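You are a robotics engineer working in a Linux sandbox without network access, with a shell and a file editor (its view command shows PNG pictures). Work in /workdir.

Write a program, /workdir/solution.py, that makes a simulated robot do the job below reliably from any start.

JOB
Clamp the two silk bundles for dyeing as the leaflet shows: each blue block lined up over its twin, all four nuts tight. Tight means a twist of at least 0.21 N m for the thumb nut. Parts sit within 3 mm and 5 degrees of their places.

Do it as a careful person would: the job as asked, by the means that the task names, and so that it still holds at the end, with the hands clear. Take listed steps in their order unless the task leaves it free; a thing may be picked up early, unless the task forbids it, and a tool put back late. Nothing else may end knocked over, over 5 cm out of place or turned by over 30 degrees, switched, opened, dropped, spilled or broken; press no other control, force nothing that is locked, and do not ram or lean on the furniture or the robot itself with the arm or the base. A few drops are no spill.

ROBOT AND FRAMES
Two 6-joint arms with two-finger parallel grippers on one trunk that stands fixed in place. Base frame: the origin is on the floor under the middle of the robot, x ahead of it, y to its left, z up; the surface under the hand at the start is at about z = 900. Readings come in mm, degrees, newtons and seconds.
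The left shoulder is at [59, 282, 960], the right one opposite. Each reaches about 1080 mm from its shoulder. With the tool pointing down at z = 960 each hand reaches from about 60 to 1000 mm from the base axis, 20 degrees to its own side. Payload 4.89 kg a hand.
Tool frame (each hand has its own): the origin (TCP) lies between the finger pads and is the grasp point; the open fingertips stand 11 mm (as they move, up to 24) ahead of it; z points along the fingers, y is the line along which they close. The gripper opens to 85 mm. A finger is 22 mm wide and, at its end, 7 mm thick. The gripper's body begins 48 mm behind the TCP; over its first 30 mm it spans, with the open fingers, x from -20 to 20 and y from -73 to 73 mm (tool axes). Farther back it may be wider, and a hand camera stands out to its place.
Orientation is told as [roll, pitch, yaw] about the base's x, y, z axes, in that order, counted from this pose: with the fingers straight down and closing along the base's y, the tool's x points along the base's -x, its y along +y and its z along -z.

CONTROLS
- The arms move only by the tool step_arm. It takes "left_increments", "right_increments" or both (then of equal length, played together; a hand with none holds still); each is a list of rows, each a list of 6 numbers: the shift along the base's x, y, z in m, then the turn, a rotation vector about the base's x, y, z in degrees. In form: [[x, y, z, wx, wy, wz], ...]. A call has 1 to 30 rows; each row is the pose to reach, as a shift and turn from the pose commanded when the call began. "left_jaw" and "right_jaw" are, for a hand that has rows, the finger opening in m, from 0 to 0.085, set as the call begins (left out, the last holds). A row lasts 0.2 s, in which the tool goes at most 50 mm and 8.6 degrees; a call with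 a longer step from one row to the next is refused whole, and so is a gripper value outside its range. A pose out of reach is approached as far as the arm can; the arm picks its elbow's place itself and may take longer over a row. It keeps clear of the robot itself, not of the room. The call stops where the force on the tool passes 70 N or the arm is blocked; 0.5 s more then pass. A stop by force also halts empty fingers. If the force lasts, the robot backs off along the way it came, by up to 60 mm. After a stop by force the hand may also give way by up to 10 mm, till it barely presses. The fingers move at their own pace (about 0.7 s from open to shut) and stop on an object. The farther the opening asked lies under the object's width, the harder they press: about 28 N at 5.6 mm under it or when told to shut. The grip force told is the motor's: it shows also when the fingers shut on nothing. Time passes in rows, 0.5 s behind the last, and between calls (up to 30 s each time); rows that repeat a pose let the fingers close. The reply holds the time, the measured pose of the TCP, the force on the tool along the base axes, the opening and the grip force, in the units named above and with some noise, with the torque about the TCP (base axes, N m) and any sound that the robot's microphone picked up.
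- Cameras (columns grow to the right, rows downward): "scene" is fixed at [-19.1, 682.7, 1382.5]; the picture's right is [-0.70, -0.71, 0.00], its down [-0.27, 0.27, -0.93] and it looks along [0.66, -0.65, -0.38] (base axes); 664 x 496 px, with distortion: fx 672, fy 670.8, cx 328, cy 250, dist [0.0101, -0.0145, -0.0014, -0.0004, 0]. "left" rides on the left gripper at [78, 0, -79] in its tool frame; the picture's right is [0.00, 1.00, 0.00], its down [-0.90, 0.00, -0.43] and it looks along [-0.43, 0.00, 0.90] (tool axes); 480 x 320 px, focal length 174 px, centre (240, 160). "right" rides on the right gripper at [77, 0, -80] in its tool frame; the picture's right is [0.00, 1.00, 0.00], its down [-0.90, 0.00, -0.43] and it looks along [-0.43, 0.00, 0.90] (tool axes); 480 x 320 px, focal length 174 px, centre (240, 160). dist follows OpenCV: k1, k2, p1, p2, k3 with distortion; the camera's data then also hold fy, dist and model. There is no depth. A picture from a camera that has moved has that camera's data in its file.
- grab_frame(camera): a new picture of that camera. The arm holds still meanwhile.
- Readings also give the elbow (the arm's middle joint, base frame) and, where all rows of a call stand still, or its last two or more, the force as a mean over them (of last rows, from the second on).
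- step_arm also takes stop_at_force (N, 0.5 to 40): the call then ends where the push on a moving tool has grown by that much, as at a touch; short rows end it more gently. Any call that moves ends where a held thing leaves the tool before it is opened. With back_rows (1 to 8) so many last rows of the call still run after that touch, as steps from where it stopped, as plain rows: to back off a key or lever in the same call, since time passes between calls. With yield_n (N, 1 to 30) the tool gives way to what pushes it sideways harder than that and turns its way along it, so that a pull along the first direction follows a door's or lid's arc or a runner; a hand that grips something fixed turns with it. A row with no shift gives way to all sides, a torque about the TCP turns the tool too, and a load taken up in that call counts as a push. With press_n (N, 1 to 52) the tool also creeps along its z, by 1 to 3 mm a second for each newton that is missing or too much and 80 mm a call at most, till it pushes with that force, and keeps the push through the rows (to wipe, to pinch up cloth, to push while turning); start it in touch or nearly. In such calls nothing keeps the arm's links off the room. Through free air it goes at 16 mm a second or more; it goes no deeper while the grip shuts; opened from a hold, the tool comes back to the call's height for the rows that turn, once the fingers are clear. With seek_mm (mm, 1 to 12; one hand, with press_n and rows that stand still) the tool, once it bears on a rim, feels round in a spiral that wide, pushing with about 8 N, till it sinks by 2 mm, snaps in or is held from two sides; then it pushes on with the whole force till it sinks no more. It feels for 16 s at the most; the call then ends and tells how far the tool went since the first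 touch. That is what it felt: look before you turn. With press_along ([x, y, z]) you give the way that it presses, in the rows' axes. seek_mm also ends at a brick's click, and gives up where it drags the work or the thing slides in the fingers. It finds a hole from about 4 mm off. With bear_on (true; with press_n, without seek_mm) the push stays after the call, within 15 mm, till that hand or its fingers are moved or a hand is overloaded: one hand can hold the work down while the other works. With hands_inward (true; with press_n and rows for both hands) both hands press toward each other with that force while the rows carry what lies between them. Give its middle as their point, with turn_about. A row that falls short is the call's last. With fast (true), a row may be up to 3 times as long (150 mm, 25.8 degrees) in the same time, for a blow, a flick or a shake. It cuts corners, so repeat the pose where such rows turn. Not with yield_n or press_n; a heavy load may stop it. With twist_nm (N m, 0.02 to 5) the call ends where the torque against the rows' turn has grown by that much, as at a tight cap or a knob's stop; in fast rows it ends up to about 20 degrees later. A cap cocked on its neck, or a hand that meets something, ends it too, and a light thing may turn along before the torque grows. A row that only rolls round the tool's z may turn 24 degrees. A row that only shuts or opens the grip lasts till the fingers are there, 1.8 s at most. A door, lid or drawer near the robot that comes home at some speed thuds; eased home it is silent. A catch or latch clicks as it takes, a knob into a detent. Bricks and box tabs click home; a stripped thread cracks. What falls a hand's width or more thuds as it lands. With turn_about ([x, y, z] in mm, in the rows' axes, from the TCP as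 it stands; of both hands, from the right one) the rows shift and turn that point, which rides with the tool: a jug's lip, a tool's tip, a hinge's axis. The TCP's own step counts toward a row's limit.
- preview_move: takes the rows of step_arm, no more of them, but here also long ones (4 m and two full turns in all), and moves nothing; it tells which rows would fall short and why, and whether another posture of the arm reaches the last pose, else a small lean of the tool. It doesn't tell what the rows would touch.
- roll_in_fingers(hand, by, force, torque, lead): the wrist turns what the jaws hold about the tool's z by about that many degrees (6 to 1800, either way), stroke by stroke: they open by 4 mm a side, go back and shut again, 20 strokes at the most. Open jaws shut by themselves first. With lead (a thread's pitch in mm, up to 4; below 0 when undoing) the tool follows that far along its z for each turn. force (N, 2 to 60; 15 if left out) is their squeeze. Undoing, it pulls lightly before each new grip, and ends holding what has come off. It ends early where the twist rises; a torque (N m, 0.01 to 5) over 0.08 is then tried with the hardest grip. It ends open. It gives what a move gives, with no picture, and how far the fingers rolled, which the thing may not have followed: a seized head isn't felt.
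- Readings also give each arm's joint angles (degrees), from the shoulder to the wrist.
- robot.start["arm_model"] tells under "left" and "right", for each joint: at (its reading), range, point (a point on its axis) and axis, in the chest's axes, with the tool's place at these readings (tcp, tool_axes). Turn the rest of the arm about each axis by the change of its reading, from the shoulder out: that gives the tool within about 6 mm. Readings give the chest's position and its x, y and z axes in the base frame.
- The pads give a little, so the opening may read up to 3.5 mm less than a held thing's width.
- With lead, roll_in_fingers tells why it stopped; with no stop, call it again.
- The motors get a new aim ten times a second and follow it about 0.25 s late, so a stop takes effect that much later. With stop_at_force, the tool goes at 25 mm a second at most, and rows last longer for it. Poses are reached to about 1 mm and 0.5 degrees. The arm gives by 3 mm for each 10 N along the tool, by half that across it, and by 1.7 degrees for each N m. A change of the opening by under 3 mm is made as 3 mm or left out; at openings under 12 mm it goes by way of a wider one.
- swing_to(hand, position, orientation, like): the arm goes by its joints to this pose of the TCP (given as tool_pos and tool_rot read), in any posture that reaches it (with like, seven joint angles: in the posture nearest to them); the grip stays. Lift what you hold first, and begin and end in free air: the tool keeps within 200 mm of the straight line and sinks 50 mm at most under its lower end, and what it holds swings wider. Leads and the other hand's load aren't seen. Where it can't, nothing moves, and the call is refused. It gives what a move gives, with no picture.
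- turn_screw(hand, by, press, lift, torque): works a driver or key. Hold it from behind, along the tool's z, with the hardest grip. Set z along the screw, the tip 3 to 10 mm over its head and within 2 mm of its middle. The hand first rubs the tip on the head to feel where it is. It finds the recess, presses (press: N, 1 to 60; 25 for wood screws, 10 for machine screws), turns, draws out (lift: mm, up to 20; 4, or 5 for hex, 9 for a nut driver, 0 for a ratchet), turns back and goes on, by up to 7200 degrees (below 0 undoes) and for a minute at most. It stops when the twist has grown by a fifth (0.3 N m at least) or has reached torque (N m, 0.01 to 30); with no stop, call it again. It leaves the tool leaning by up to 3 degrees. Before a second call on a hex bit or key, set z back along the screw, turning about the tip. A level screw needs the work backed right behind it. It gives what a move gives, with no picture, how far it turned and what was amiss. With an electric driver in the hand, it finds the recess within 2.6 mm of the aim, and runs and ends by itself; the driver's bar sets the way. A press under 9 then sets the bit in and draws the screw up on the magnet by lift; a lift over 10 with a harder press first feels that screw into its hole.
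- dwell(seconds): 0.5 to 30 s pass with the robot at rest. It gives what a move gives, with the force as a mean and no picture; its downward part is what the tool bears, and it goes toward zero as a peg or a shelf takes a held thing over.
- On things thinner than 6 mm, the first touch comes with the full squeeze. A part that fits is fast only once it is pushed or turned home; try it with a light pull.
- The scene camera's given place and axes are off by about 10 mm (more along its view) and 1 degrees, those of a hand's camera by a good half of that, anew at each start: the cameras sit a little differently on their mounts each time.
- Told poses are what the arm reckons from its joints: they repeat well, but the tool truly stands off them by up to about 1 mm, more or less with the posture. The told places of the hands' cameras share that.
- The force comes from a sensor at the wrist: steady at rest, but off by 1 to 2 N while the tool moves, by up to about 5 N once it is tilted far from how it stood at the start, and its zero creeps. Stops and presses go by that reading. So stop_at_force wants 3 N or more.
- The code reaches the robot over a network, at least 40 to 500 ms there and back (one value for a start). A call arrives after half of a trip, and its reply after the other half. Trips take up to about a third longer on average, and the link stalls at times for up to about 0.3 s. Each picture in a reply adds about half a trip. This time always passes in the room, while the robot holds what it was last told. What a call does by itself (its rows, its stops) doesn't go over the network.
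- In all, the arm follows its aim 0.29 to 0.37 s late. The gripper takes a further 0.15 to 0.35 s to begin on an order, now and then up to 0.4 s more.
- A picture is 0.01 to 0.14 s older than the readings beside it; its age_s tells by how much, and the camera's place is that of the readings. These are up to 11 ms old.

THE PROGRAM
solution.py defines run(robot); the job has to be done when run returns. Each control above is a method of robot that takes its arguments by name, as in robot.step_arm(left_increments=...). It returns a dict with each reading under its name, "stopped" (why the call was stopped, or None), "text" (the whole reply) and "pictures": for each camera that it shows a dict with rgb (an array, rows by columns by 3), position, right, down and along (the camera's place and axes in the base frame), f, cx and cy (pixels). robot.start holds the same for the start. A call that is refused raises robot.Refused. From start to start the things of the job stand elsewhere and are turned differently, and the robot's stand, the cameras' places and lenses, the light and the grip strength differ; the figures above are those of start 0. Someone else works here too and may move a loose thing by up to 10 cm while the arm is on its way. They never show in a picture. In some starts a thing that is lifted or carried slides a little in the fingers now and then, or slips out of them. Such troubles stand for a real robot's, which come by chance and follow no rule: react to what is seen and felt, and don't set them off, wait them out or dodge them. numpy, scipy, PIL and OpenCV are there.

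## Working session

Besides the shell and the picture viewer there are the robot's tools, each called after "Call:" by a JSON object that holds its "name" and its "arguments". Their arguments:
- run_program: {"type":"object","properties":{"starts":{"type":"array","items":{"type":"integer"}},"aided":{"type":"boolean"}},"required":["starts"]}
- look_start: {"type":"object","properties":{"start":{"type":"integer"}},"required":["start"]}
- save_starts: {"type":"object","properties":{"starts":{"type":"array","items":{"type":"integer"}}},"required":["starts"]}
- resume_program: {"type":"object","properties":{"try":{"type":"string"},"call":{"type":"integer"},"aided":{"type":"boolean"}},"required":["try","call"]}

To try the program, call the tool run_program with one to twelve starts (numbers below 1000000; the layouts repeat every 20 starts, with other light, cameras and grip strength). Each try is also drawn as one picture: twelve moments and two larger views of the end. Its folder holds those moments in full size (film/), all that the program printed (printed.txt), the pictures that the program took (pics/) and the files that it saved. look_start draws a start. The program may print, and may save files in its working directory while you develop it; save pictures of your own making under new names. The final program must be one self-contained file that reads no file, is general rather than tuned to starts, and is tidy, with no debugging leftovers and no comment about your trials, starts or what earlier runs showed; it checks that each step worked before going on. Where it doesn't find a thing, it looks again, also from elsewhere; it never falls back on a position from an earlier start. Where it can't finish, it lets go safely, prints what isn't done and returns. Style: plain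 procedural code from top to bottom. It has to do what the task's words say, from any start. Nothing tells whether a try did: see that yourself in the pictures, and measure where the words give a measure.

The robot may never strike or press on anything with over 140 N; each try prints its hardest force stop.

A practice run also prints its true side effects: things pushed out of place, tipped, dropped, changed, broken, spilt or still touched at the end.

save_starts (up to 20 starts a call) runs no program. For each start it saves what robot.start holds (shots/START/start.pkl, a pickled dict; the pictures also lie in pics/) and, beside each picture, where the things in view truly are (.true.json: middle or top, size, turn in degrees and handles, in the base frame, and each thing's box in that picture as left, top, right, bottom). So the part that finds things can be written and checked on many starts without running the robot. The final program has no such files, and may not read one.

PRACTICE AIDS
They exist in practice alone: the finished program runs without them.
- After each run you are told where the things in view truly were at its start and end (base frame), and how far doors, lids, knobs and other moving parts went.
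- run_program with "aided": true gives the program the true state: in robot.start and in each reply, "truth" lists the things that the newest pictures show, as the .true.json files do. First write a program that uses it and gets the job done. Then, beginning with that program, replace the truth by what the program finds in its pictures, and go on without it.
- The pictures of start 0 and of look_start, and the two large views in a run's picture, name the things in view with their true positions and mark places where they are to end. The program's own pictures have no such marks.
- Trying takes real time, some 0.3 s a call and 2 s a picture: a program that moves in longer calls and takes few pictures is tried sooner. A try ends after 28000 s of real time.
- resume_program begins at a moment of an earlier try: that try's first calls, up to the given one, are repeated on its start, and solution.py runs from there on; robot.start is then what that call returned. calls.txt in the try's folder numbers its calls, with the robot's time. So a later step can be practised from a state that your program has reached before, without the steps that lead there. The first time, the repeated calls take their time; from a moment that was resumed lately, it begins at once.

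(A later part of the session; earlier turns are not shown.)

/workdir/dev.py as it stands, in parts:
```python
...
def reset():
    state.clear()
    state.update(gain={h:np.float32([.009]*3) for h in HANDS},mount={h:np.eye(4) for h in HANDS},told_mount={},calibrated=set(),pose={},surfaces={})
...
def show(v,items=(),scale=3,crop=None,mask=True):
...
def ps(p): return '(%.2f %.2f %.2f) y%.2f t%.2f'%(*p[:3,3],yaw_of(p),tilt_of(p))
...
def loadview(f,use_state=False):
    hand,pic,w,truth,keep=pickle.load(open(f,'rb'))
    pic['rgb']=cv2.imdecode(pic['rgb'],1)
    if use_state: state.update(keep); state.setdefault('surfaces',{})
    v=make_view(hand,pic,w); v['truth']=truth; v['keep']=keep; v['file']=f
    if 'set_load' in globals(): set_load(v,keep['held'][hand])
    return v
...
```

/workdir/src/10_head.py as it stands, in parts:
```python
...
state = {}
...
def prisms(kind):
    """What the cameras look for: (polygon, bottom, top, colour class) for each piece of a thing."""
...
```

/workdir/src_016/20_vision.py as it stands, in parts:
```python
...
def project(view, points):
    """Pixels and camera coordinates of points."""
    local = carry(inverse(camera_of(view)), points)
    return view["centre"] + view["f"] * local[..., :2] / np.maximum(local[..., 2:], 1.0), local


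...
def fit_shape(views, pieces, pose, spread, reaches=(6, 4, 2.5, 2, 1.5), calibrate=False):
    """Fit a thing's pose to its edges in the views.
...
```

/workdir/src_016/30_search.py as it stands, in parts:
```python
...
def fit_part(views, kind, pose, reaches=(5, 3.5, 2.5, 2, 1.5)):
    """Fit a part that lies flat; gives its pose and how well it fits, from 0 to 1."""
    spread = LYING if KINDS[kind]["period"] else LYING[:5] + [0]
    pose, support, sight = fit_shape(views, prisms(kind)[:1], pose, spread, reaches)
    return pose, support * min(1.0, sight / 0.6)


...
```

```bash
cd /workdir && cat src/20_vision.py src/30_search.py; cat t12.py dev.py
```

```text
# ---------------------------------------------------------------- pictures

def make_view(hand, picture, opening):
    """A picture, its colours scaled so that the table top has a fixed colour, with its camera's data."""
    rgb = picture["rgb"].astype(np.float32)
    r, g, b = rgb[..., 0], rgb[..., 1], rgb[..., 2]
    brown = (r > 1.08 * g) & (g > 1.12 * b) & (r < 1.7 * g) & (g < 1.9 * b) & (r > 45)
    if brown.mean() > 0.04:
        state["gain"][hand] = np.float32([1.22, 1.0, 0.775]) / np.median(rgb[brown], axis=0)
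    axes = np.array([picture["right"], picture["down"], picture["along"]], float).T
    view = dict(hand=hand, opening=opening, f=picture["f"], centre=np.array([picture["cx"], picture["cy"]]) - 0.5,
                image=cv2.GaussianBlur(rgb * state["gain"][hand], (0, 0), 0.6),
                told=make_pose(picture["position"], Rotation.from_matrix(axes).as_matrix()))
    if hand not in state["told_mount"]:
        state["told_mount"][hand] = inverse(state["pose"][hand]) @ view["told"]
    view["mask"] = free_mask(view)
    return view


def camera_of(view):
    return view["told"] @ state["mount"][view["hand"]]


def tool_of(view):
    return view["told"] @ inverse(state["told_mount"][view["hand"]])


def project(view, points):
    """Pixels and camera coordinates of points."""
    local = carry(inverse(camera_of(view)), points)
    return view["centre"] + view["f"] * local[..., :2] / np.maximum(local[..., 2:], 1.0), local


def sample(image, pixels):
    return cv2.remap(image, pixels.astype(np.float32), None, cv2.INTER_LINEAR, borderMode=cv2.BORDER_CONSTANT)


def free_mask(view):
    """The pixels that the hand's own gripper does not cover."""
    half, tip = view["opening"] / 2, fingertip(view["opening"])
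    pieces = [[(11, half, tip), (11, half + 8, tip), (11, half, tip - 38), (11, half + 14, tip - 38)],
              [(14, half + 1, tip - 38), (14, half + 26, tip - 43), (14, half + 26, tip - 58), (14, half, tip - 58)],
              [(20, half + 1, tip - 41), (20, half + 13, tip - 41), (20, 7, -66), (20, 24, -72)],
              [(20, half + 15, tip - 45), (20, half + 30, tip - 45), (20, 55, -80), (20, 76, -80)],
              [(16, 0, -48), (16, 30, -48), (32, 0, -72), (32, 40, -72)]]
    mask = np.ones(view["image"].shape[:2], np.uint8)
    for piece in pieces:
        for side in (1, -1):
            corners = np.vstack([np.multiply(piece, [1, side, 1]), np.multiply(piece, [-1, side, 1])])
            pixels, _ = project(view, carry(tool_of(view), corners))
            cv2.fillConvexPoly(mask, cv2.convexHull(np.round(pixels).astype(np.int32)), 0)
    margin = 3 if view["hand"] in state["calibrated"] else 14
    mask = cv2.erode(mask, cv2.getStructuringElement(cv2.MORPH_ELLIPSE, (2 * margin + 1,) * 2))
    mask[:3], mask[-3:], mask[:, :3], mask[:, -3:] = 0, 0, 0, 0
    return mask.astype(np.float32)


def past_load(view):
    """The view without the pixels that a held part covers."""
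    held = state["held"][view["hand"]]
    if held is None:
        return view
    length, width, height = KINDS[held["kind"]]["size"]
    corners = np.vstack([at_height(rectangle(length + 8, width + 8), z) for z in (-3, height + 3)])
    pixels, _ = project(view, carry(tool_of(view) @ held["in_hand"], corners))
    mask = cv2.fillConvexPoly(view["mask"].copy(), cv2.convexHull(np.round(pixels).astype(np.int32)), 0)
    return dict(view, mask=mask)


def is_colour(image, colour):
    """Pixels of a colour class, in any shade."""
    r, g, b = image[..., 0] + 0.01, image[..., 1] + 0.01, image[..., 2] + 0.01
    red, blue = r / g, b / g
    if colour == "blue":
        return (b > 1.3 * r) & (b > 0.3)
    if colour == "yellow":
        return (blue < 0.63) & (red < 1.17) & (g > 0.6)
    if colour in ("white", "plate"):
        return (blue > 0.86) & (blue < 1.2) & (red < 1.11) & (g > 0.7)
    if colour == "wood":
        return (blue > 0.56) & (blue < 0.86) & (red > 1.06) & (red < 1.3) & (g > 0.7)
    if colour == "dark":
        return (g < 0.7) & (b < 1.3 * r) & ((blue > 0.86) | (g < 0.33))
    return (blue > 0.66) & (blue < 0.88) & (red > 1.1) & (red < 1.36) & (g < LIT) & (g > 0.55)


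# ---------------------------------------------------------------- fitting shapes to edges

def outline(view, pose, prism):
    """Points on a prism's outline as the camera sees it: places, pixels, outward normals and weights.

    A pale part is traced along its top face. An edge counts for little where a side face
    shows beside it that could be taken for the top.
    """
    polygon, bottom, top, colour = prism
    eye = carry(inverse(pose), camera_of(view)[:3, 3])
    spacing = min(6.0, max(1.5, np.ptp(polygon, axis=0).min() / 14))
    points, directions = along_polygon(polygon, spacing)
    outward = np.c_[directions[:, 1], -directions[:, 0]]
    beyond = np.maximum(np.sum((eye[:2] - points) * outward, axis=1), 0)
    side_face = beyond * (top - bottom) * view["f"] / np.sum((eye - at_height(points, top)) ** 2, axis=1)
    doubtful = (colour in PALE) | ((colour == "plate") & (side_face < 4))
    weights = np.where(doubtful, 0.03 + 0.97 / (1 + (side_face / 0.5) ** 2), 1.0)
    down = (beyond > 0) * (colour not in PALE) * np.where(doubtful & (side_face < 2.5), 0.5, 1.0)
    local = at_height(points, top - down * (top - bottom))
    world = carry(pose, local)
    pixels, _ = project(view, world)
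    ahead, _ = project(view, carry(pose, local + at_height(directions, 0.0)))
    normals = (ahead - pixels)[:, ::-1] * [-1, 1]
    return world, pixels, normals / (np.linalg.norm(normals, axis=1, keepdims=True) + 1e-9), weights


def find_edges(view, pose, prism, reach):
    """Match a prism's outline to edges within reach pixels.

    Gives the matched points with their edge pixels, normals and weights, and how many points are in sight and in all.
    """
    world, pixels, normals, weights = outline(view, pose, prism)
    total, colour = len(world), prism[3]
    steps = np.arange(-reach - 2.5, reach + 2.6, 0.5)
    rays = pixels[:, None] + steps[:, None] * normals[:, None]
    free = sample(view["mask"], rays) > 0.99
    seen = free[:, len(steps) // 2] & (project(view, world)[1][:, 2] > 20)
    profile = sample(view["image"], rays)
    slope = profile[:, 2:] - profile[:, :-2]
    strength = np.linalg.norm(slope, axis=2)
    inside, outside = profile[:, :-10], profile[:, 10:]
    if colour == "hole":
        fits = ((outside - inside).sum(axis=2) > 0.1) & (inside[..., 1] < 0.75 * outside[..., 1])
    elif colour in PALE:
        lit = np.clip(0.8 * np.median(profile[seen, 0, 1]), 1.0, LIT) if seen.any() else LIT
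        onto_plate = is_colour(outside, "white") & (outside[..., 1] > LIT) & (colour != "white")
        fits = is_colour(inside, colour) & (inside[..., 1] > lit) & ((slope[:, 4:-4].sum(axis=2) < 0) | onto_plate)
    else:
        fits = is_colour(inside, colour) & ~is_colour(outside, colour)
    before, here, after = strength[:, 3:-5], strength[:, 4:-4], strength[:, 5:-3]
    peak = (here >= before) & (here > after) & (here > 0.035) & fits & free[:, 5:-5]
    merit = peak * np.sqrt(here) * np.exp(-0.5 * (steps[5:-5] / reach) ** 2)
    rows, best = np.arange(total), merit.argmax(axis=1)
    before, here, after = before[rows, best], here[rows, best], after[rows, best]
    offset = steps[5:-5][best] + 0.25 * (after - before) / np.maximum(2 * here - before - after, 1e-6)
    found = seen & (merit[rows, best] > 0)
    return (world[found], (pixels + offset[:, None] * normals)[found], normals[found], weights[found]), seen.sum(), total


def nudge(step):
    """The pose of a small shift (mm) and turn (radians)."""
    return make_pose(step[:3], Rotation.from_rotvec(step[3:]).as_matrix())


def fit_shape(views, pieces, pose, spread, reaches=(6, 4, 2.5, 2, 1.5), calibrate=False):
    """Fit a thing's pose to its edges in the views.

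    spread tells how far the pose may be off in the thing's own axes (mm, degrees; 0 holds it).
    With calibrate, the camera's seat on the hand is fitted too. Gives the pose, the share of
    the outline in sight that lies on edges, and the share of the outline that is in sight.
    """
    hand = views[0]["hand"]
    sigma = np.r_[spread[:3], np.radians(spread[3:]), 0.25, np.array([8, 8, 8, 0.02, 0.02, 0.02]) * calibrate]
    scaled = np.zeros(13)
    support = sight = 0.0
    for reach in reaches:
        matches, trust, seen, total = [], [], 0, 0
        for view in views:
            for prism in pieces:
                (world, pixels, normals, weights), n_seen, n_total = find_edges(view, pose, prism, reach)
                matches.append((view, carry(inverse(pose), world), pixels, normals, prism[3] != "hole"))
                trust, seen, total = np.r_[trust, weights], seen + n_seen, total + n_total
        for _ in range(3):
            rows, errors = [], []
            for view, points, pixels, normals, outer in matches:
                placed, local = project(view, carry(pose, points))
                ray = -np.sum(normals * local[:, :2], axis=1) / local[:, 2]
                by_camera = np.c_[normals, ray] * view["f"] / local[:, 2:]
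                by_part = by_camera @ camera_of(view)[:3, :3].T @ pose[:3, :3]
                rows.append(np.c_[by_part, np.cross(points, by_part), np.full(len(points), 1.0 * outer),
                                  -by_camera, -np.cross(local, by_camera)])
                errors.append(np.sum((pixels - placed) * normals, axis=1) - outer * scaled[6] * sigma[6])
            rows, errors = np.vstack(rows) * sigma, np.concatenate(errors)
            weights = 4 * trust / (1 + (errors / (0.25 * reach)) ** 2) ** 2
            step = np.linalg.solve((rows.T * weights) @ rows + np.eye(13), rows.T @ (weights * errors) - scaled)
            scaled += step
            pose = pose @ nudge(step[:6] * sigma[:6])
            if calibrate:
                state["mount"][hand] = state["mount"][hand] @ nudge(step[7:] * sigma[7:])
        support, sight = np.sum(np.abs(errors) < 0.9) / max(seen, 1), seen / total
    return pose, support, sight


# ---------------------------------------------------------------- searching the table

def table_map(views, colour, z):
    """Seen from above on the plane z: how much of each cell has the colour, and whether it is in sight."""
    points = np.dstack([MAP_X, MAP_Y, np.full(MAP_X.shape, z)])
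    coloured, weights = np.zeros(MAP_X.shape, np.float32), np.zeros(MAP_X.shape, np.float32)
    for view in views:
        pixels, local = project(view, points)
        weight = sample(view["mask"], pixels) * (local[..., 2] > 20) * (300 / np.linalg.norm(local, axis=2)) ** 4
        shows = is_colour(view["image"], colour) & (view["image"][..., 1] > LIT * (colour == "wood"))
        coloured += weight * sample(shows.astype(np.float32), pixels)
        weights += weight
    return coloured / (weights + 1e-9), (weights > 0.005).astype(np.float32)


def stencils(polygon, yaw):
    """A band inside and a ring outside a turned polygon, as filters for the table map."""
    size = int(min(np.linalg.norm(polygon, axis=1).max(), 170) / CELL) + 9
    shape = np.zeros((2 * size + 1,) * 2, np.uint8)
    corners = polygon @ rot("z", yaw)[:2, :2].T / CELL + size
    cv2.fillPoly(shape, [np.round(corners * 16).astype(np.int32)], 1, shift=4)
    inner, outer = (CELL * cv2.distanceTransform(part, cv2.DIST_L2, 5) for part in (shape, 1 - shape))
    band, ring = (inner > 3) & (inner < 18), (outer > 5) & (outer < 13)
    return [part.astype(np.float32) / part.sum() for part in (band, ring)]


def candidates(views, polygon, colour, z, yaws, allowed=True, count=6, least_sight=0.4):
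    """The places where a patch of this colour and shape stands out best, as (score, pose on the table)."""
    coloured, seen = table_map(views, colour, z)
    best, best_yaw = np.zeros(seen.shape), np.zeros(seen.shape)
    for yaw in yaws:
        (inside, inside_seen), (outside, outside_seen) = (
            [cv2.filter2D(layer, -1, stencil, borderType=cv2.BORDER_CONSTANT) for layer in (coloured * seen, seen)]
            for stencil in stencils(polygon, yaw))
        sight = np.minimum(inside_seen, outside_seen)
        score = (inside / (inside_seen + 0.05) - outside / (outside_seen + 0.05)) * (sight > least_sight) * allowed
        best_yaw[score > best] = yaw
        best = np.maximum(best, score)
    found = []
    while len(found) < count and best.max() > 0.3:
        cell = np.unravel_index(best.argmax(), best.shape)
        found.append((best[cell], flat_pose(MAP_X[cell], MAP_Y[cell], TABLE, best_yaw[cell])))
        best[covered(polygon, found[-1][1], 8)] = 0
    return found


def covered(polygon, pose, margin):
    """The cells of the table map that lie within margin of a thing's bounding rectangle."""
    local = carry(inverse(pose), np.dstack([MAP_X, MAP_Y, np.full(MAP_X.shape, pose[2, 3])]))[..., :2]
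    return np.all((local > polygon.min(axis=0) - margin) & (local < polygon.max(axis=0) + margin), axis=2)


def spot_base(view):
    """The bare base in one picture, with the share of its outline that fits, or None."""
    best, best_merit = None, 0.0
    for _, guess in candidates([view], PLATE, "white", TABLE + 10, range(0, 180, 5), count=3):
        for flip in (0, 180):
            pose, support, sight = fit_shape([view], prisms("base"), guess @ flat_pose(0, 0, 0, flip),
                                             [15, 15, 10, 2, 2, 6], (6, 5, 4, 3, 2, 1.5))
            _, blocks, blocks_sight = fit_shape([view], prisms("base")[1:], pose, [1, 1, 0, 0, 0, 0], (2, 1.5))
            if support > 0.6 and blocks > 0.5 and blocks_sight > 0.3 and (support + blocks) * sight > best_merit:
                best, best_merit = pose, (support + blocks) * sight
    return best, best_merit


def nearest_views(views, pose, count):
    """The views that show a place from nearest."""
    ranked = []
    for view in views:
        pixels, local = project(view, carry(pose, at_height(circle(20, 8), 12.0)))
        if local[:, 2].min() > 20 and sample(view["mask"], pixels[None]).mean() > 0.7:
            ranked.append((np.linalg.norm(local[0]), view))
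    return [view for _, view in sorted(ranked, key=lambda entry: entry[0])[:count]]


def spot_leaflet(views):
    """The leaflet, found by the front corner that is nearer to the base, on either side of it; or None."""
    foot = rectangle(LEAFLET_DEPTH, LEAFLET_WIDTH) + [LEAFLET_DEPTH / 2, 0]
    found = []
    for side in (1, -1):
        allowed = ((MAP_Y - state["base"][1, 3]) * side > 170) & (np.abs(MAP_X - state["base"][0, 3]) < 200)
        found += [(score, pose @ flat_pose(0, side * LEAFLET_WIDTH / 2, 0), nearest_views(views, pose, 3))
                  for score, pose in candidates(views, foot + [0, side * LEAFLET_WIDTH / 2], "white", TABLE,
                                                range(-15, 16, 3), allowed, count=1)]
    score, pose, showing = max(found + [(0, None, [])], key=lambda entry: entry[0])
    if score < 0.6 or not showing:
        return None
    return fit_shape(showing, [(foot, 0.0, 0.5, "plate")], pose, [6, 6, 0, 0, 0, 3], (4, 3, 2))[0]


def fit_part(views, kind, pose, reaches=(5, 3.5, 2.5, 2, 1.5)):
    """Fit a part that lies flat; gives its pose and how well it fits, from 0 to 1."""
    spread = LYING if KINDS[kind]["period"] else LYING[:5] + [0]
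    pose, support, sight = fit_shape(views, prisms(kind)[:1], pose, spread, reaches)
    return pose, support * min(1.0, sight / 0.6)


def spot_parts(views, kind, allowed):
    """All parts of a kind that lie on the allowed cells of the table, as (fit, pose), the best first."""
    spec, found = KINDS[kind], []
    yaws = range(0, spec["period"] or 1, 6 if kind == "bar" else 15)
    for _, guess in candidates(views, footprint(kind), spec["colour"], TABLE + 10, yaws, allowed, 7 if kind == "nut" else 4):
        showing = nearest_views(views, guess, 3)
        if showing:
            pose, fit = fit_part(showing, kind, guess)
            if kind in RIVAL and max(fit_part(showing, RIVAL[kind], guess @ flat_pose(0, 0, 0, yaw))[1]
                                     for yaw in (0, 30, 60)) > fit:
                continue
            if fit > 0.6 and all(apart(pose, other) > 20 for _, other in found):
                found.append((fit, pose))
    return sorted(found, key=lambda entry: -entry[0])


def open_table():
    """The cells of the table map beside the base and the leaflet."""
    allowed = ~covered(PLATE, state["base"], 4)
    if state["leaflet"] is not None:
        allowed &= ~covered(surface("leaflet")[:, :2], state["leaflet"], 4)
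    return allowed
from dev import *
import sys
d=sys.argv[1]; ns=[int(a) for a in sys.argv[2:]]
reset(); ims=[]
for n in ns:
    v=loadview(f'{d}/v{n:03d}.pkl',True)
    ims.append(show(v,scale=2,mask=False))
    print(n,[(t['name'],t['centre'],t['tilt']) for t in v['truth'] or [] if 'nut' in t['name']])
while len(ims)%2: ims.append(ims[0]*0)
cv2.imwrite('v/a.png',np.vstack([np.hstack(ims[i:i+2]) for i in range(0,len(ims),2)]))
import glob,pickle,numpy as np,cv2
src=''.join(open(f).read() for f in sorted(glob.glob('/workdir/src/*.py')))
exec(compile(src,'sol','exec'))
np.set_printoptions(precision=2,suppress=True,linewidth=170)
def reset():
    state.clear()
    state.update(gain={h:np.float32([.009]*3) for h in HANDS},mount={h:np.eye(4) for h in HANDS},told_mount={},calibrated=set(),pose={},surfaces={})
def oldview(f,hand='left'):
    pic,r,t=pickle.load(open(f,'rb'))
    ro=r[hand+'_tool_rot']; state['pose'][hand]=tool_pose(r[hand+'_tool_pos'],ro[2],ro[1],ro[0])
    v=make_view(hand,pic,r[hand+'_width']); v['tool']=state['pose'][hand]; v['truth']=t
    state['told_mount'].setdefault(hand,inverse(v['tool'])@v['told'])
    return v
def show(v,items=(),scale=3,crop=None,mask=True):
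    im=np.clip(v['image'][...,::-1]*115,0,255).astype(np.uint8)
    im=cv2.resize(im,None,fx=scale,fy=scale,interpolation=cv2.INTER_CUBIC)
    m=v['mask']
    if mask:
        cs,_=cv2.findContours(cv2.resize(m.astype(np.uint8),None,fx=scale,fy=scale),cv2.RETR_LIST,cv2.CHAIN_APPROX_NONE)
        cv2.drawContours(im,cs,-1,(255,0,255),1)
    for kind,pose in items:
        for pr in (prisms(kind) if isinstance(kind,str) else kind):
            w,p,n,_=outline(v,pose,pr)
            for q in p:
                if abs(q).max()<2000: cv2.circle(im,tuple(np.round((q+.5)*scale-.5).astype(int).tolist()),1,(0,0,255),-1)
            (w,p,n,_),_,_=find_edges(v,pose,pr,2)
            for q in p: cv2.circle(im,tuple(np.round((q+.5)*scale-.5).astype(int).tolist()),1,(0,255,0),-1)
    if crop: im=im[crop[1]*scale:crop[3]*scale,crop[0]*scale:crop[2]*scale]
    return im
def ps(p): return '(%.2f %.2f %.2f) y%.2f t%.2f'%(*p[:3,3],yaw_of(p),tilt_of(p))
def startviews(i):
    s=pickle.load(open(f'/workdir/shots/{i}/start.pkl','rb')); out=[]
    for h in HANDS:
        ro=s[h+'_tool_rot']; state['pose'][h]=tool_pose(s[h+'_tool_pos'],ro[2],ro[1],ro[0]); v=make_view(h,s['pictures'][h],85)
        state['told_mount'][h]=inverse(tool_pose(s[h+'_tool_pos'],ro[2],ro[1],ro[0]))@v['told']; out.append(v)
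    return out
def loadview(f,use_state=False):
    hand,pic,w,truth,keep=pickle.load(open(f,'rb'))
    pic['rgb']=cv2.imdecode(pic['rgb'],1)
    if use_state: state.update(keep); state.setdefault('surfaces',{})
    v=make_view(hand,pic,w); v['truth']=truth; v['keep']=keep; v['file']=f
    if 'set_load' in globals(): set_load(v,keep['held'][hand])
    return v
def loadrun(d,n=None):
    fs=sorted(glob.glob(d+'/v*.pkl'))[:n]
    reset(); loadview(fs[-1],True)
    vs=[loadview(f) for f in fs]
    T={}
    for v in vs:
        for t in v['truth'] or []: T[(t['name'],tuple(t['centre']))]=t
    return vs,list(T.values())
def kind_of(name):
    for k in ('white','yellow','round','square','bar','nut','base','leaflet'):
        if k in name.split() and 'city' not in name: return k
```

```bash
cd /workdir && cat src/40_arm.py src/50_survey.py src/60_plan.py
```

```text
# ---------------------------------------------------------------- reach and room

def arm_links(hand, pose, stretch=0.0):
    """The arm's links for a tool pose, as (end, end, radius), and the wrist's roll; None out of reach."""
    side, along = SIDE[hand], pose[:3, 2]
    shoulder = np.array([60.0, 420.0 * side, 960.0])
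    wrist = pose[:3, 3] - 242 * along
    x, y = (wrist - shoulder)[:2]
    if np.hypot(x, y) < 250:
        return None
    azimuth = np.arctan2(y, x) + side * np.arcsin(134 / np.hypot(x, y))
    forward = np.array([np.cos(azimuth), np.sin(azimuth), 0.0])
    outboard = side * np.cross([0, 0, 1], forward)
    neck = side * np.cross(along, outboard)
    neck /= np.linalg.norm(neck)
    bend = wrist - 100 * neck
    ahead, up = (bend - shoulder) @ forward, bend[2] - shoulder[2]
    span = np.hypot(ahead, up)
    if span > 803 + stretch:
        return None
    rise = np.arctan2(up, ahead) + np.arccos((425 ** 2 + span ** 2 - 392 ** 2) / (2 * 425 * span))
    elbow = shoulder + 425 * (np.cos(rise) * forward + [0, 0, np.sin(rise)])
    links = [(wrist + 90 * along, wrist - 20 * along, 48), (wrist, bend - 15 * neck, 48),
             (bend - 20 * outboard, bend + 145 * outboard, 52), (bend + 127 * outboard, elbow, 48)]
    return links, np.degrees(np.arctan2(neck @ pose[:3, 1], -neck @ pose[:3, 0]))


def in_reach(hand, pose, stretch=0.0):
    arm = arm_links(hand, pose, stretch)
    return arm is not None and abs(arm[1]) < ROLL_RANGE + stretch / 2


def hand_boxes(opening):
    """Boxes (low corner, high corner) in the tool frame that hold the fingers, the body and the camera."""
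    half, tip = opening / 2, fingertip(opening)
    finger = [[(-11, half, tip - 16), (11, half + 9, tip)], [(-11, half, tip - 38), (11, half + 14, tip - 16)],
              [(-20, 0, -50), (20, half + 30, tip - 39)]]
    body = [[(-20, -73, -95), (20, 73, -48)], [(-38, -42, -160), (38, 42, -68)],
            [(55, -20, -102), (100, 20, -58)], [(30, -20, -135), (85, 20, -85)], [(-65, -22, -118), (-30, 22, -72)]]
    return np.concatenate([finger, np.sort(np.multiply(finger, [1, -1, 1]), axis=1), body])


def top_face(polygon, z):
    """Points on and along a level face."""
    low, high = polygon.min(axis=0), polygon.max(axis=0)
    grid = np.mgrid[low[0]:high[0]:6, low[1]:high[1]:6].reshape(2, -1).T
    inside = [cv2.pointPolygonTest(np.float32(polygon), tuple(point), False) > 0 for point in grid]
    return at_height(np.vstack([along_polygon(polygon, 3)[0], polygon, grid[inside]]), z)


def surface(kind):
    """The points by which a thing is known as an obstacle, in its own frame."""
    if kind not in state["surfaces"]:
        if kind == "base":
            studs = [at_height(circle(3, 6) + [stud, 0], z) for stud in STUDS for z in np.arange(STUD_TOP, 15, -6)]
            points = np.vstack([top_face(polygon, top) for polygon, _, top, _ in prisms(kind)] + studs)
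        elif kind == "leaflet":
            depth, width = np.mgrid[0:LEAFLET_DEPTH + 1:4, -LEAFLET_WIDTH / 2:LEAFLET_WIDTH / 2 + 1:10].reshape(2, -1)
            points = np.c_[depth, width, np.interp(depth, [0, LEAFLET_RIDGE, LEAFLET_DEPTH], [0, LEAFLET_HEIGHT, 0])]
        else:
            points = top_face(footprint(kind), KINDS[kind]["size"][2])
        state["surfaces"][kind] = points
    return state["surfaces"][kind]


def obstacles(without=None):
    """Points (x, y, z, margin) on all known things but one."""
    things = [(part["kind"], pose_of(part), 1.5) for part in state["parts"] if part is not without]
    things += [("base", state["base"], 1.5), ("leaflet", state["leaflet"], state["leaflet_margin"])]
    return np.vstack([np.zeros((0, 4))] + [at_height(carry(pose, surface(kind)), margin)
                                           for kind, pose, margin in things if pose is not None])


def box_distance(points, boxes):
    gaps = np.maximum(boxes[:, 0] - points[:, None], points[:, None] - boxes[:, 1])
    return (np.linalg.norm(np.maximum(gaps, 0), axis=2) + np.minimum(gaps.max(axis=2), 0)).min(axis=1)


def room(hand, pose, opening, points, load=None, stretch=0.0):
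    """The least room round the hand, its load (kind, pose in the tool frame) and the arm, up to 20 mm."""
    if not in_reach(hand, pose, stretch):
        return -1000.0
    least = 20.0
    local = carry(inverse(pose), points[:, :3])
    near = (np.abs(local[:, 0]) < 130) & (np.abs(local[:, 1]) < 110) & (local[:, 2] < 80)
    if near.any():
        least = min(least, np.min(box_distance(local[near], hand_boxes(opening)) - points[near, 3]))
        if load:
            box = np.multiply(KINDS[load[0]]["size"], [[[-0.5, -0.5, 0], [0.5, 0.5, 1]]])
            least = min(least, np.min(box_distance(carry(inverse(load[1]), local[near]), box) - points[near, 3]))
    high = points[points[:, 2] > TABLE + 85]
    for a, b, radius in arm_links(hand, pose, stretch)[0] if len(high) else []:
        share = np.clip((high[:, :3] - a) @ (b - a) / np.sum((b - a) ** 2), 0, 1)
        least = min(least, np.min(np.linalg.norm(high[:, :3] - a - np.outer(share, b - a), axis=1) - radius - high[:, 3]))
    return least


# ---------------------------------------------------------------- moving

def reading(hand, name):
    return state["reply"][f"{hand}_{name}"]


def measured(hand):
    roll, pitch, yaw = reading(hand, "tool_rot")
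    return tool_pose(reading(hand, "tool_pos"), yaw, pitch, roll)


def play(hand, rows, jaw=None, **options):
    """Send rows of (shift in mm, turn in degrees) and keep track of the commanded pose. True if they ran through."""
    rows, start = np.array(rows, float), state["pose"][hand]
    options[hand + "_increments"] = (rows / [1000, 1000, 1000, 1, 1, 1]).tolist()
    if jaw is not None:
        options[hand + "_jaw"] = jaw / 1000
        state["jaw"][hand] = jaw
    state["reply"] = state["robot"].step_arm(**options)
    turned = Rotation.from_rotvec(rows[-1, 3:], degrees=True).as_matrix() @ start[:3, :3]
    state["pose"][hand] = make_pose(start[:3, 3] + rows[-1, :3], turned)
    if state["reply"]["stopped"] or "press_n" in options:
        state["pose"][hand] = measured(hand)
    return not state["reply"]["stopped"]


def follow(hand, poses, jaw=None, **options):
    """Run the hand through the poses. True if it wasn't stopped."""
    for first in range(0, len(poses), 21):
        start = state["pose"][hand]
        rows = [np.r_[pose[:3, 3] - start[:3, 3], Rotation.from_matrix(pose[:3, :3] @ start[:3, :3].T).as_rotvec(degrees=True)]
                for pose in poses[first:first + 21]]
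        if not play(hand, rows, jaw, **options):
            return False
    return True


def coordinates(hand, pose):
    """A tool pose as x, y, z, yaw, pitch, roll, with the yaw counted the way the wrist can turn."""
    roll, pitch, yaw = Rotation.from_matrix(pose[:3, :3] @ np.diag([-1.0, 1.0, -1.0])).as_euler("xyz", degrees=True)
    heading = np.degrees(np.arctan2(pose[1, 3] - 420 * SIDE[hand], pose[0, 3] - 60)) + 13 * SIDE[hand]
    return np.r_[pose[:3, 3], heading + wrap(yaw - heading), pitch, roll]


def line(hand, start, goal, step=36.0):
    """Poses, a row apart, on the straight way from start to goal."""
    a, b = coordinates(hand, start), coordinates(hand, goal)
    count = int(max(np.linalg.norm(b[:3] - a[:3]) / step, np.linalg.norm(b[3:] - a[3:]) / 7.5)) + 1
    return [tool_pose(c[:3], *c[3:]) for c in np.linspace(a, b, count + 1)[1:]]


def move(hand, goal, jaw=None, step=36.0, **options):
    """Go straight to a pose. True if the hand wasn't stopped."""
    return follow(hand, line(hand, state["pose"][hand], goal, step) + [goal], jaw, **options)


def set_jaw(hand, opening):
    """Open or shut the fingers where the hand stands; gives the opening they come to."""
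    play(hand, np.zeros((2, 6)), opening)
    for _ in range(4):
        before = reading(hand, "width")
        if abs(before - opening) < 1.0:
            break
        play(hand, np.zeros((1, 6)))
        if abs(reading(hand, "width") - before) < 0.4:
            break
    return reading(hand, "width")


def at_level(pose, z):
    return shifted(pose, [0, 0, z - pose[2, 3]])


def above(hand, pose, z):
    """The pose raised to a height, and drawn in toward the shoulder as far as reach demands."""
    inward = np.r_[np.array([60, 420 * SIDE[hand]]) - pose[:2, 3], 0]
    raised = [shifted(at_level(pose, max(z, pose[2, 3])), inward * share) for share in np.arange(0, 0.3, 0.01)]
    return next((option for option in raised if in_reach(hand, option)), raised[0])


def routes(hand, start, goal):
    """Lists of poses by way of which the hand may go from start to goal, the shortest first."""
    level = max(start[2, 3], goal[2, 3], CARRY)
    up, down = above(hand, start, level), above(hand, goal, level)
    if min(start[2, 3], goal[2, 3]) >= CARRY - 1 or apart(start, goal) < 15:
        yield []
    yield [up, down]
    yield [up, make_pose(down[:3, 3], up[:3, :3]), down]
    yield [up, make_pose(up[:3, 3], down[:3, :3]), down]
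    yaws = [coordinates(hand, pose)[3] for pose in (up, down)]
    for z in (level + 15, level + 80):
        for x in (min(start[0, 3], goal[0, 3]) - 40, 580, 480):
            for y in ((start[1, 3] + goal[1, 3]) / 4, start[1, 3], goal[1, 3]):
                turn = [make_pose([x, y, z], pose[:3, :3]) for pose in (up, down)]
                yield [up, *turn, down]
                yield [up, tool_pose([x, y, z], np.mean(yaws)), down]
                yield [up, *(tool_pose([x, y, z], yaw) for yaw in yaws), down]
                yield turn
    yield [above(hand, start, HIGH), above(hand, goal, HIGH)]


def find_way(hand, start, goal, opening, points, load):
    """The legs of the first route with enough room or else of the roomiest; None if none is free."""
    enough = max(-3.0, min(6.0, *(room(hand, pose, opening, points, load) - 0.5 for pose in (start, goal))))
    best, best_room = None, -4.0
    for route in routes(hand, start, goal):
        stops = [start] + route + [goal]
        legs = [(a, b) for a, b in zip(stops, stops[1:]) if not np.allclose(a, b, atol=0.01)] or [(start, goal)]
        least = np.inf
        for pose in (pose for a, b in legs for pose in line(hand, a, b, 15)):
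            least = min(least, room(hand, pose, opening, points, load, 8))
            if least <= best_room:
                break
        else:
            best, best_room = legs, least
        if best_room > enough:
            break
    return best


def travel(hand, goal, jaw=None):
    """Go through free air to a pose. False if a held part got away."""
    held = state["held"][hand]
    legs = find_way(hand, state["pose"][hand], goal, max(state["jaw"][hand], jaw or 0), obstacles(),
                    held and (held["kind"], held["in_hand"]))
    if legs is None:
        raise RuntimeError(f"the {hand} hand has no free way")
    arrived = follow(hand, [pose for a, b in legs for pose in line(hand, a, b) + [b]], jaw)
    if held and not still_held(hand):
        return False
    if not arrived:
        raise RuntimeError(f"the {hand} hand was stopped on its way: {state['reply']['stopped']}")
    off = inverse(state["pose"][hand]) @ measured(hand)
    if np.linalg.norm(off[:3, 3]) > 1.3 or Rotation.from_matrix(off[:3, :3]).magnitude() > np.radians(0.7):
        state["pose"][hand] = measured(hand)
    return True


def creep(hand, goal):
    """Come down to a pose in short steps, each making up for what the arm fell short in the last."""
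    move(hand, shifted(goal, [0, 0, 3]))
    for height in (2, 1, 0):
        move(hand, shifted(goal, [0, 0, height]) @ inverse(measured(hand)) @ state["pose"][hand])


def lower(hand, z, force=4.0, step=2.5):
    """Feel straight down to a height. True if the hand touched something on the way."""
    return not move(hand, at_level(state["pose"][hand], z), step=step, stop_at_force=force)


def park(hand):
    rest = tool_pose([420, 470 * SIDE[hand], HIGH], 20 * SIDE[hand])
    if apart(state["pose"][hand], rest) > 10:
        travel(hand, rest)


def take_turn(hand):
    """Get the other hand out of this one's way."""
    park(OTHER[hand])


def look(hand):
    picture = state["robot"].grab_frame(camera=hand)["pictures"][hand]
    return make_view(hand, picture, reading(hand, "width"))


def pose_of(part):
    """Where a part is: on the base it rides with the base; None in a hand or when it is lost."""
    return state["base"] @ part["on_base"] if "on_base" in part else part.get("pose")


def still_held(hand):
    return reading(hand, "width") > state["jaw"][hand] + 1.5


# ---------------------------------------------------------------- survey

def begin(robot):
    """Note how the robot stands; gives the hands' first pictures."""
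    state.update(robot=robot, reply=robot.start, parts=[], base=None, leaflet=None, leaflet_margin=25.0,
                 surfaces={}, calibrated=set(), pose={}, jaw={}, held={}, gain={}, mount={}, told_mount={})
    views = []
    for hand in HANDS:
        state["pose"][hand], state["jaw"][hand], state["held"][hand] = measured(hand), 85.0, None
        state["gain"][hand], state["mount"][hand] = np.float32([0.009] * 3), np.eye(4)
        views.append(make_view(hand, robot.start["pictures"][hand], reading(hand, "width")))
    return views


def look_from(hand, x, y, z, yaw=0.0, pitch=0.0):
    """Take a picture from a place, or from as near to it as the hand can get; gives a list of views."""
    points = obstacles()
    for back in range(0, 200, 20):
        pose = tool_pose([x - back, y, z], yaw, pitch)
        if room(hand, pose, 85, points) > 0:
            travel(hand, pose, None if state["held"][hand] else 85)
            return [past_load(look(hand))]
    return []


def find_base(views):
    """Find the bare base, looking from more places until it shows."""
    places = [(hand, x, y * SIDE[hand]) for x, y in ((620, 60), (740, 60), (480, 60), (620, 300)) for hand in HANDS]
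    fresh = views
    while True:
        pose, _ = max([(None, 0.0)] + [spot_base(view) for view in fresh], key=lambda found: found[1])
        if pose is not None:
            return flat_pose(pose[0, 3], pose[1, 3], TABLE, yaw_of(pose))
        if not places:
            raise RuntimeError("the clamp base is not to be seen")
        hand, x, y = places.pop(0)
        take_turn(hand)
        fresh = look_from(hand, x, y, HIGH)
        views += fresh


def calibrate(hand):
    """Fit the camera's seat on the hand, and the base's place, to pictures of the base from several sides."""
    take_turn(hand)
    (x, y), side, views = state["base"][:2, 3], SIDE[hand], []
    for ahead, aside, z, yaw in ((20, 60, 1120, 0), (0, 130, 1090, 90), (0, 130, 1020, 90), (10, 70, 1020, 0),
                                 (0, 60, 1020, -90), (0, 50, 1090, -90), (70, 0, 1060, -15)):
        views += look_from(hand, x + ahead, y + aside * side, z, yaw * side)
    guess, _ = max([spot_base(view) for view in (views[0], views[-1])], key=lambda found: found[1])
    if guess is None:
        return views, False
    pose = flat_pose(guess[0, 3], guess[1, 3], TABLE, yaw_of(guess))
    pose, _, _ = fit_shape(views, prisms("base"), pose, LYING, (14, 12, 10, 8, 6, 4, 2.5, 2), calibrate=True)
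    state["calibrated"].add(hand)
    for view in views:
        view["mask"] = free_mask(view)
    state["base"], support, _ = fit_shape(views, prisms("base"), pose, LYING, (2, 1.5, 1.5), calibrate=True)
    return views, support > 0.7


def sweep(hand, extra=False):
    """Pictures of the table on this hand's side of the base; with extra, from further places."""
    take_turn(hand)
    (x, y), side = state["base"][:2, 3], SIDE[hand]
    places = [(20, 290, HIGH, 0), (-40, 130, 1150, 0), (70, 150, 1110, 0)]
    if extra:
        places = [(-120, 330, HIGH, 0), (150, 330, HIGH, 0), (160, 60, 1150, -20), (-110, 40, 1150, 0), (0, 60, 1130, 90)]
    return [view for ahead, aside, z, yaw in places for view in look_from(hand, x + ahead, y + aside * side, z, yaw * side)]


def map_parts(views):
    """Give each loose part its place from the views; gives the kinds of which one is missing."""
    missing, allowed = [], open_table()
    for kind in KINDS:
        loose = [part for part in state["parts"]
                 if part["kind"] == kind and "on_base" not in part and "in_hand" not in part]
        found = spot_parts(views, kind, allowed) if loose else []
        for part, (_, pose) in zip(loose, found + [(0, None)] * len(loose)):
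            part["pose"] = pose
        if len(found) < len(loose):
            missing.append(kind)
    return missing


def find_parts(views=()):
    """Map the loose parts, with fresh pictures unless some are given, and look further if one is missing."""
    views = list(views) or [view for hand in HANDS for view in sweep(hand)]
    for hand in HANDS:
        if not map_parts(views):
            return views
        views += sweep(hand, extra=True)
    map_parts(views)
    return views


def survey(robot):
    """Find the base and the leaflet, calibrate both hand cameras, and map the parts and the bare table."""
    views = begin(robot)
    for hand in HANDS:
        move(hand, at_level(state["pose"][hand], HIGH))
    state["base"] = find_base(views)
    state["leaflet"] = next((pose for pose in map(spot_leaflet, [views[1:2], views[:1]]) if pose is not None), None)
    views = []
    for hand in HANDS:
        for _ in range(3):
            close, fits = calibrate(hand)
            if fits:
                break
            state["mount"][hand] = np.eye(4)
            state["base"] = find_base(close[:1])
        else:
            raise RuntimeError(f"the {hand} camera's pictures of the base don't agree")
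        views += [close[0], close[-1]] + sweep(hand)
    leaflet = spot_leaflet(views)
    if leaflet is not None:
        state["leaflet"], state["leaflet_margin"] = leaflet, 7.0
    state["parts"] = [dict(kind=step[0], pose=None) for step in STEPS]
    views = find_parts(views)
    state["bare"] = table_map(views, "table", TABLE)[0] > 0.5
    for part in state["parts"]:
        if part["pose"] is not None:
            state["bare"] |= covered(footprint(part["kind"]), part["pose"], 10)


def fit_base(view):
    """Fit the base near where it is thought to be. True if its sides and one end show there."""
    for wide in ((), (14, 14, 10, 8)):
        pose, support, _ = fit_shape([view], prisms("base")[:1], state["base"], [4, 4, 0, 0, 0, 2], wide + (6, 4, 2.5, 2, 1.5))
        ends = [fit_shape([view], [(PLATE[corners], 0.0, PLATE_TOP, "plate")], pose, np.zeros(6), [1.5])
                for corners in ([3, 0], [1, 2])]
        if support > 0.45 and max(end_support * end_sight for _, end_support, end_sight in ends) > 0.3:
            state["base"] = pose
            return True
    return False


def find_base_again(hand):
    """Look for the base round its last place, whatever has been built on it."""
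    x, y = state["base"][:2, 3]
    for ahead, aside, z in ((-10, 30, 1120), (-40, 60, HIGH), (70, 0, 1170), (-110, 0, 1170)):
        for view in look_from(hand, x + ahead, y + aside * SIDE[hand], z):
            if fit_base(view):
                return
            last, yaw = state["base"], round(yaw_of(state["base"]))
            for _, guess in candidates([view], PLATE, "white", TABLE + 10, range(yaw - 60, yaw + 61, 5), count=3):
                state["base"] = fit_shape([view], prisms("base")[:1], guess, LYING)[0]
                if fit_base(view):
                    return
            state["base"] = last
    raise RuntimeError("the clamp base is not to be seen")


# ---------------------------------------------------------------- choosing grips

def grip_width(kind, across):
    return KINDS[kind]["size"][0 if across else 1]


def open_width(kind, across):
    return min(85.0, grip_width(kind, across) + 14)


def tips_at(lean, opening):
    """The pose of a leaning tool whose fingertips reach down to the origin's level, with their pads over it."""
    along = tool_pose([0, 0, 0], 0, lean)[:3, 2]
    return tool_pose([0, 0, 11 * abs(along[0]) - 7 * along[2]] - (fingertip(opening) - 7) * along, 0, lean)


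def grip_pose(kind, style, turn):
    """The tool's pose in a part's frame: the fingertips end just over the part's underside."""
    _, across, lean, offset = style
    return flat_pose(0, 0, 0, turn) @ flat_pose(offset, 0, 3.0) @ tips_at(lean, grip_width(kind, across))


def grip_styles(kind, final):
    """Ways to hold a part, as (hand, across its length, lean, offset); final ones are fit to put it on its seat."""
    bundle = KINDS[kind]["size"][1] > 50
    leans = (0,) if final and kind in ON_STUDS else (0, 12, -12, 24, -24) if final else (0, 12, -12, 24, -24, 40, -40)
    offsets = (0,) if final else (0, 25, -25) if kind == "bar" else (0, 12, -12) if bundle else (0,)
    crossings = (False, True) if bundle and not final else (False,)
    return [(hand, across, lean, offset) for hand in HANDS for across in crossings for lean in leans for offset in offsets]


def around(points, pose):
    """The obstacles round a part; the fingertips may come close to whatever it rests on."""
    points = points[np.linalg.norm(points[:, :2] - pose[:2, 3], axis=1) < 450]
    points[points[:, 2] < pose[2, 3] + 1, 3] = -5
    return points


def room_to_come(hand, tool, opening, points):
    """The least room, up to 8 mm, at a tool pose and on the way down to it."""
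    least = min(8.0, room(hand, tool, opening, points))
    for rise in (35, 65, CARRY - tool[2, 3]):
        if least > 0:
            stop = shifted(tool, [0, 0, rise]) if rise == 35 else above(hand, tool, tool[2, 3] + rise)
            least = min(least, room(hand, stop, opening, points))
    return least


def best_grips(kind, pose, styles, points):
    """For each style that works on a part at this pose: the least cost, and the turn of the hand that has it."""
    best = {}
    points = around(points, pose)
    on_base = np.all(np.abs(carry(inverse(state["base"]), pose[:3, 3])[:2]) < PLATE[0])
    for style in styles:
        hand, across, lean, offset = style
        for turn in range(90 * across, 360, KINDS[kind]["period"] or 15):
            tool = pose @ grip_pose(kind, style, turn)
            least = room_to_come(hand, tool, open_width(kind, across), points)
            if least > 0:
                cost = 3 * (8 - least) + 0.4 * abs(lean) + 0.5 * abs(offset) + 3 * across
                cost += 0.03 * abs(arm_links(hand, tool)[1]) - 0.01 * SIDE[hand] * pose[1, 3]
                inward = (state["base"] - pose)[:2, 3] @ tool[:2, 0] / max(apart(state["base"], pose), 1)
                cost += 8 * (on_base and inward > 0.6)
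                best[style] = min(best.get(style, (np.inf, 0)), (cost, turn))
    return best


def cheapest_move(kind, target, picks, places):
    """The cheapest style that works at both ends, as a dict; or None."""
    shared = [(picks[style][0] + places[style][0], style) for style in picks if style in places]
    if not shared:
        return None
    cost, style = min(shared)
    return dict(cost=cost, style=style, hand=style[0], grip=grip_pose(kind, style, picks[style][1]),
                target=target @ flat_pose(0, 0, 0, places[style][1] - picks[style][1]))


def table_room(kind, yaw, points):
    """For each cell of the table map: how much bare table would lie round a part there."""
    free = cv2.morphologyEx(state["bare"].astype(np.uint8), cv2.MORPH_CLOSE, np.ones((5, 5), np.uint8))
    cells = np.round((points[:, :2] - [MAP_X[0, 0], MAP_Y[0, 0]]) / CELL).astype(int)
    cells = cells[np.all((cells >= 0) & (cells < free.shape[::-1]), axis=1)]
    free[cells[:, 1], cells[:, 0]] = 0
    clearance = CELL * cv2.distanceTransform(free, cv2.DIST_L2, 5)
    least = clearance
    for dx, dy in np.round(along_polygon(footprint(kind), 6)[0] @ rot("z", yaw)[:2, :2].T / CELL).astype(int):
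        least = np.minimum(least, np.roll(clearance, (-dy, -dx), axis=(0, 1)))
    return least


def free_spots(kind, points, near):
    """Places on the bare table where a part can be put down, the roomiest and nearest first."""
    spots = []
    for yaw in range(0, KINDS[kind]["period"] or 1, 45):
        least = table_room(kind, yaw, points)
        merit = np.where(least > 7, np.minimum(least, 25) - 0.1 * np.hypot(MAP_X - near[0], MAP_Y - near[1]), -np.inf)
        for _ in range(6):
            cell = np.unravel_index(merit.argmax(), merit.shape)
            if np.isfinite(merit[cell]):
                spots.append((merit[cell], flat_pose(MAP_X[cell], MAP_Y[cell], TABLE, yaw)))
                merit[np.hypot(MAP_X - MAP_X[cell], MAP_Y - MAP_Y[cell]) < 50] = -np.inf
    return [pose for _, pose in sorted(spots, key=lambda entry: -entry[0])]


def plan_move(parts, seat):
    """The best move of one of these parts onto the seat or, failing that, to a spot from where that is possible."""
    kind, target = parts[0]["kind"], state["base"] @ seat
    final, moves = grip_styles(kind, True), []
    for part in parts:
        points = obstacles(part)
        places = best_grips(kind, target, final, points)
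        move_there = cheapest_move(kind, target, best_grips(kind, part["pose"], final, points), places)
        if move_there:
            moves.append(dict(move_there, part=part, seat=inverse(state["base"]) @ move_there["target"]))
    for part in [] if moves else parts:
        points = obstacles(part)
        picks = best_grips(kind, part["pose"], grip_styles(kind, False), points)
        places = best_grips(kind, target, final, points)
        for spot in free_spots(kind, points, (state["base"][:2, 3] + target[:2, 3]) / 2) if picks else []:
            onward = cheapest_move(kind, target, best_grips(kind, spot, list(places), points), places)
            easiest = sorted(picks, key=picks.get)[:6]
            first = onward and cheapest_move(kind, spot, picks, best_grips(kind, spot, easiest, points))
            if first:
                moves.append(dict(first, cost=first["cost"] + onward["cost"], part=part, seat=None))
                if sum(move_aside["part"] is part for move_aside in moves) > 3:
                    break
    return min(moves, key=lambda option: option["cost"]) if moves else None


def plan_aside(hand):
    """A move that puts the held part on a free spot of the table."""
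    part, points, now = state["held"][hand], obstacles(), state["pose"][hand]
    for spot in free_spots(part["kind"], points, now[:2, 3]):
        targets = [spot @ flat_pose(0, 0, 0, turn) for turn in range(0, 360, KINDS[part["kind"]]["period"] or 15)]
        for target in sorted(targets, key=lambda option: abs(yaw_of(inverse(now @ part["in_hand"]) @ option))):
            if room_to_come(hand, target @ inverse(part["in_hand"]), part["opening"], around(points, target)) > 0:
                return dict(hand=hand, part=part, seat=None, target=target)
    raise RuntimeError(f"there is no room to put the {part['kind']} down")


def plan_slide(part):
    """How shut fingers can draw a part that no grip reaches into the open: (hand, tool pose, shift), or None."""
    kind, pose = part["kind"], part["pose"]
    points = around(obstacles(part), pose)
    top = pose[:3, 3] + [0, 0, KINDS[kind]["size"][2]]
    touches = [(room_to_come(hand, tool, 0, points) - 0.1 * abs(lean), hand, tool)
               for hand in HANDS for lean in (0, 20, -20, 35, -35) for yaw in range(0, 360, 30)
               for tool in [flat_pose(*top, yaw) @ tips_at(lean, 0)]]
    merit, hand, tool = max(touches, key=lambda touch: touch[0])
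    spare = table_room(kind, yaw_of(pose), points)
    inward = np.degrees(np.arctan2(*(state["base"] - pose)[1::-1, 3]))
    for distance in (50, 75, 30) if merit > -3 else ():
        for turn in (0, 25, -25, 50, -50, 80, -80, 120, -120):
            shift = rot("z", inward + turn) @ [distance, 0, 0]
            way = [shifted(pose, shift * share) for share in (0.3, 0.6, 1.0)]
            if (all(sample(spare, (stop[None, None, :2, 3] - [MAP_X[0, 0], MAP_Y[0, 0]]) / CELL) > 3 for stop in way)
                    and room_to_come(hand, shifted(tool, shift), 0, points) > 0
                    and best_grips(kind, way[-1], grip_styles(kind, False), points)):
                return hand, tool, shift
    return None
```

```bash
cd /workdir && cat > t20.py <<'EOF'
from dev import *
import sys
d='runs/024_start224'
reset(); ims=[]
for n in (104,111,112,141):
    v=loadview(f'{d}/v{n:03d}.pkl',True)
    p=[p for p in state['parts'] if p['kind']=='nut' and p.get('pose') is not None][0]
    pose,fit=fit_part([v],'nut',p['pose'],(8, 6, 4, 2.5, 2, 1.5))
    print(n,ps(p['pose']),ps(pose),fit, fit_shape([v],prisms('nut')[:1],pose,np.zeros(6),[1.5])[1:], state['gain'])
    c=project(v,pose[:3,3])[0].astype(int)
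    x0,y0=max(0,c[0]-70),max(0,min(c[1]-60,200))
    ims.append(show(v,[(prisms('nut')[:1],pose)],scale=5,crop=(x0,y0,x0+140,y0+120)))
cv2.imwrite('v/a.png',np.vstack([np.hstack(ims[i:i+2]) for i in range(0,len(ims),2)]))
EOF
python3 t20.py
```

```text
104 (564.70 68.33 900.00) y-0.00 t0.00 (564.70 68.33 900.00) y-0.00 t0.00 0.0 (np.float64(0.0), np.float64(1.0)) {'left': array([0.01, 0.01, 0.01], dtype=float32), 'right': array([0.01, 0.01, 0.01], dtype=float32)}
111 (564.84 68.27 900.00) y-0.00 t0.00 (565.14 68.30 900.00) y-0.00 t0.00 0.8055555555555556 (np.float64(0.8055555555555556), np.float64(1.0)) {'left': array([0.01, 0.01, 0.01], dtype=float32), 'right': array([0.01, 0.01, 0.01], dtype=float32)}
112 (565.14 68.30 900.00) y-0.00 t0.00 (565.43 68.79 900.00) y-0.00 t0.00 0.2222222222222222 (np.float64(0.2222222222222222), np.float64(1.0)) {'left': array([0.01, 0.01, 0.01], dtype=float32), 'right': array([0.01, 0.01, 0.01], dtype=float32)}
141 (565.00 68.27 900.00) y-0.00 t0.00 (565.45 68.50 900.00) y-0.00 t0.00 0.19444444444444445 (np.float64(0.19444444444444445), np.float64(1.0)) {'left': array([0.01, 0.01, 0.01], dtype=float32), 'right': array([0.01, 0.01, 0.01], dtype=float32)}
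```

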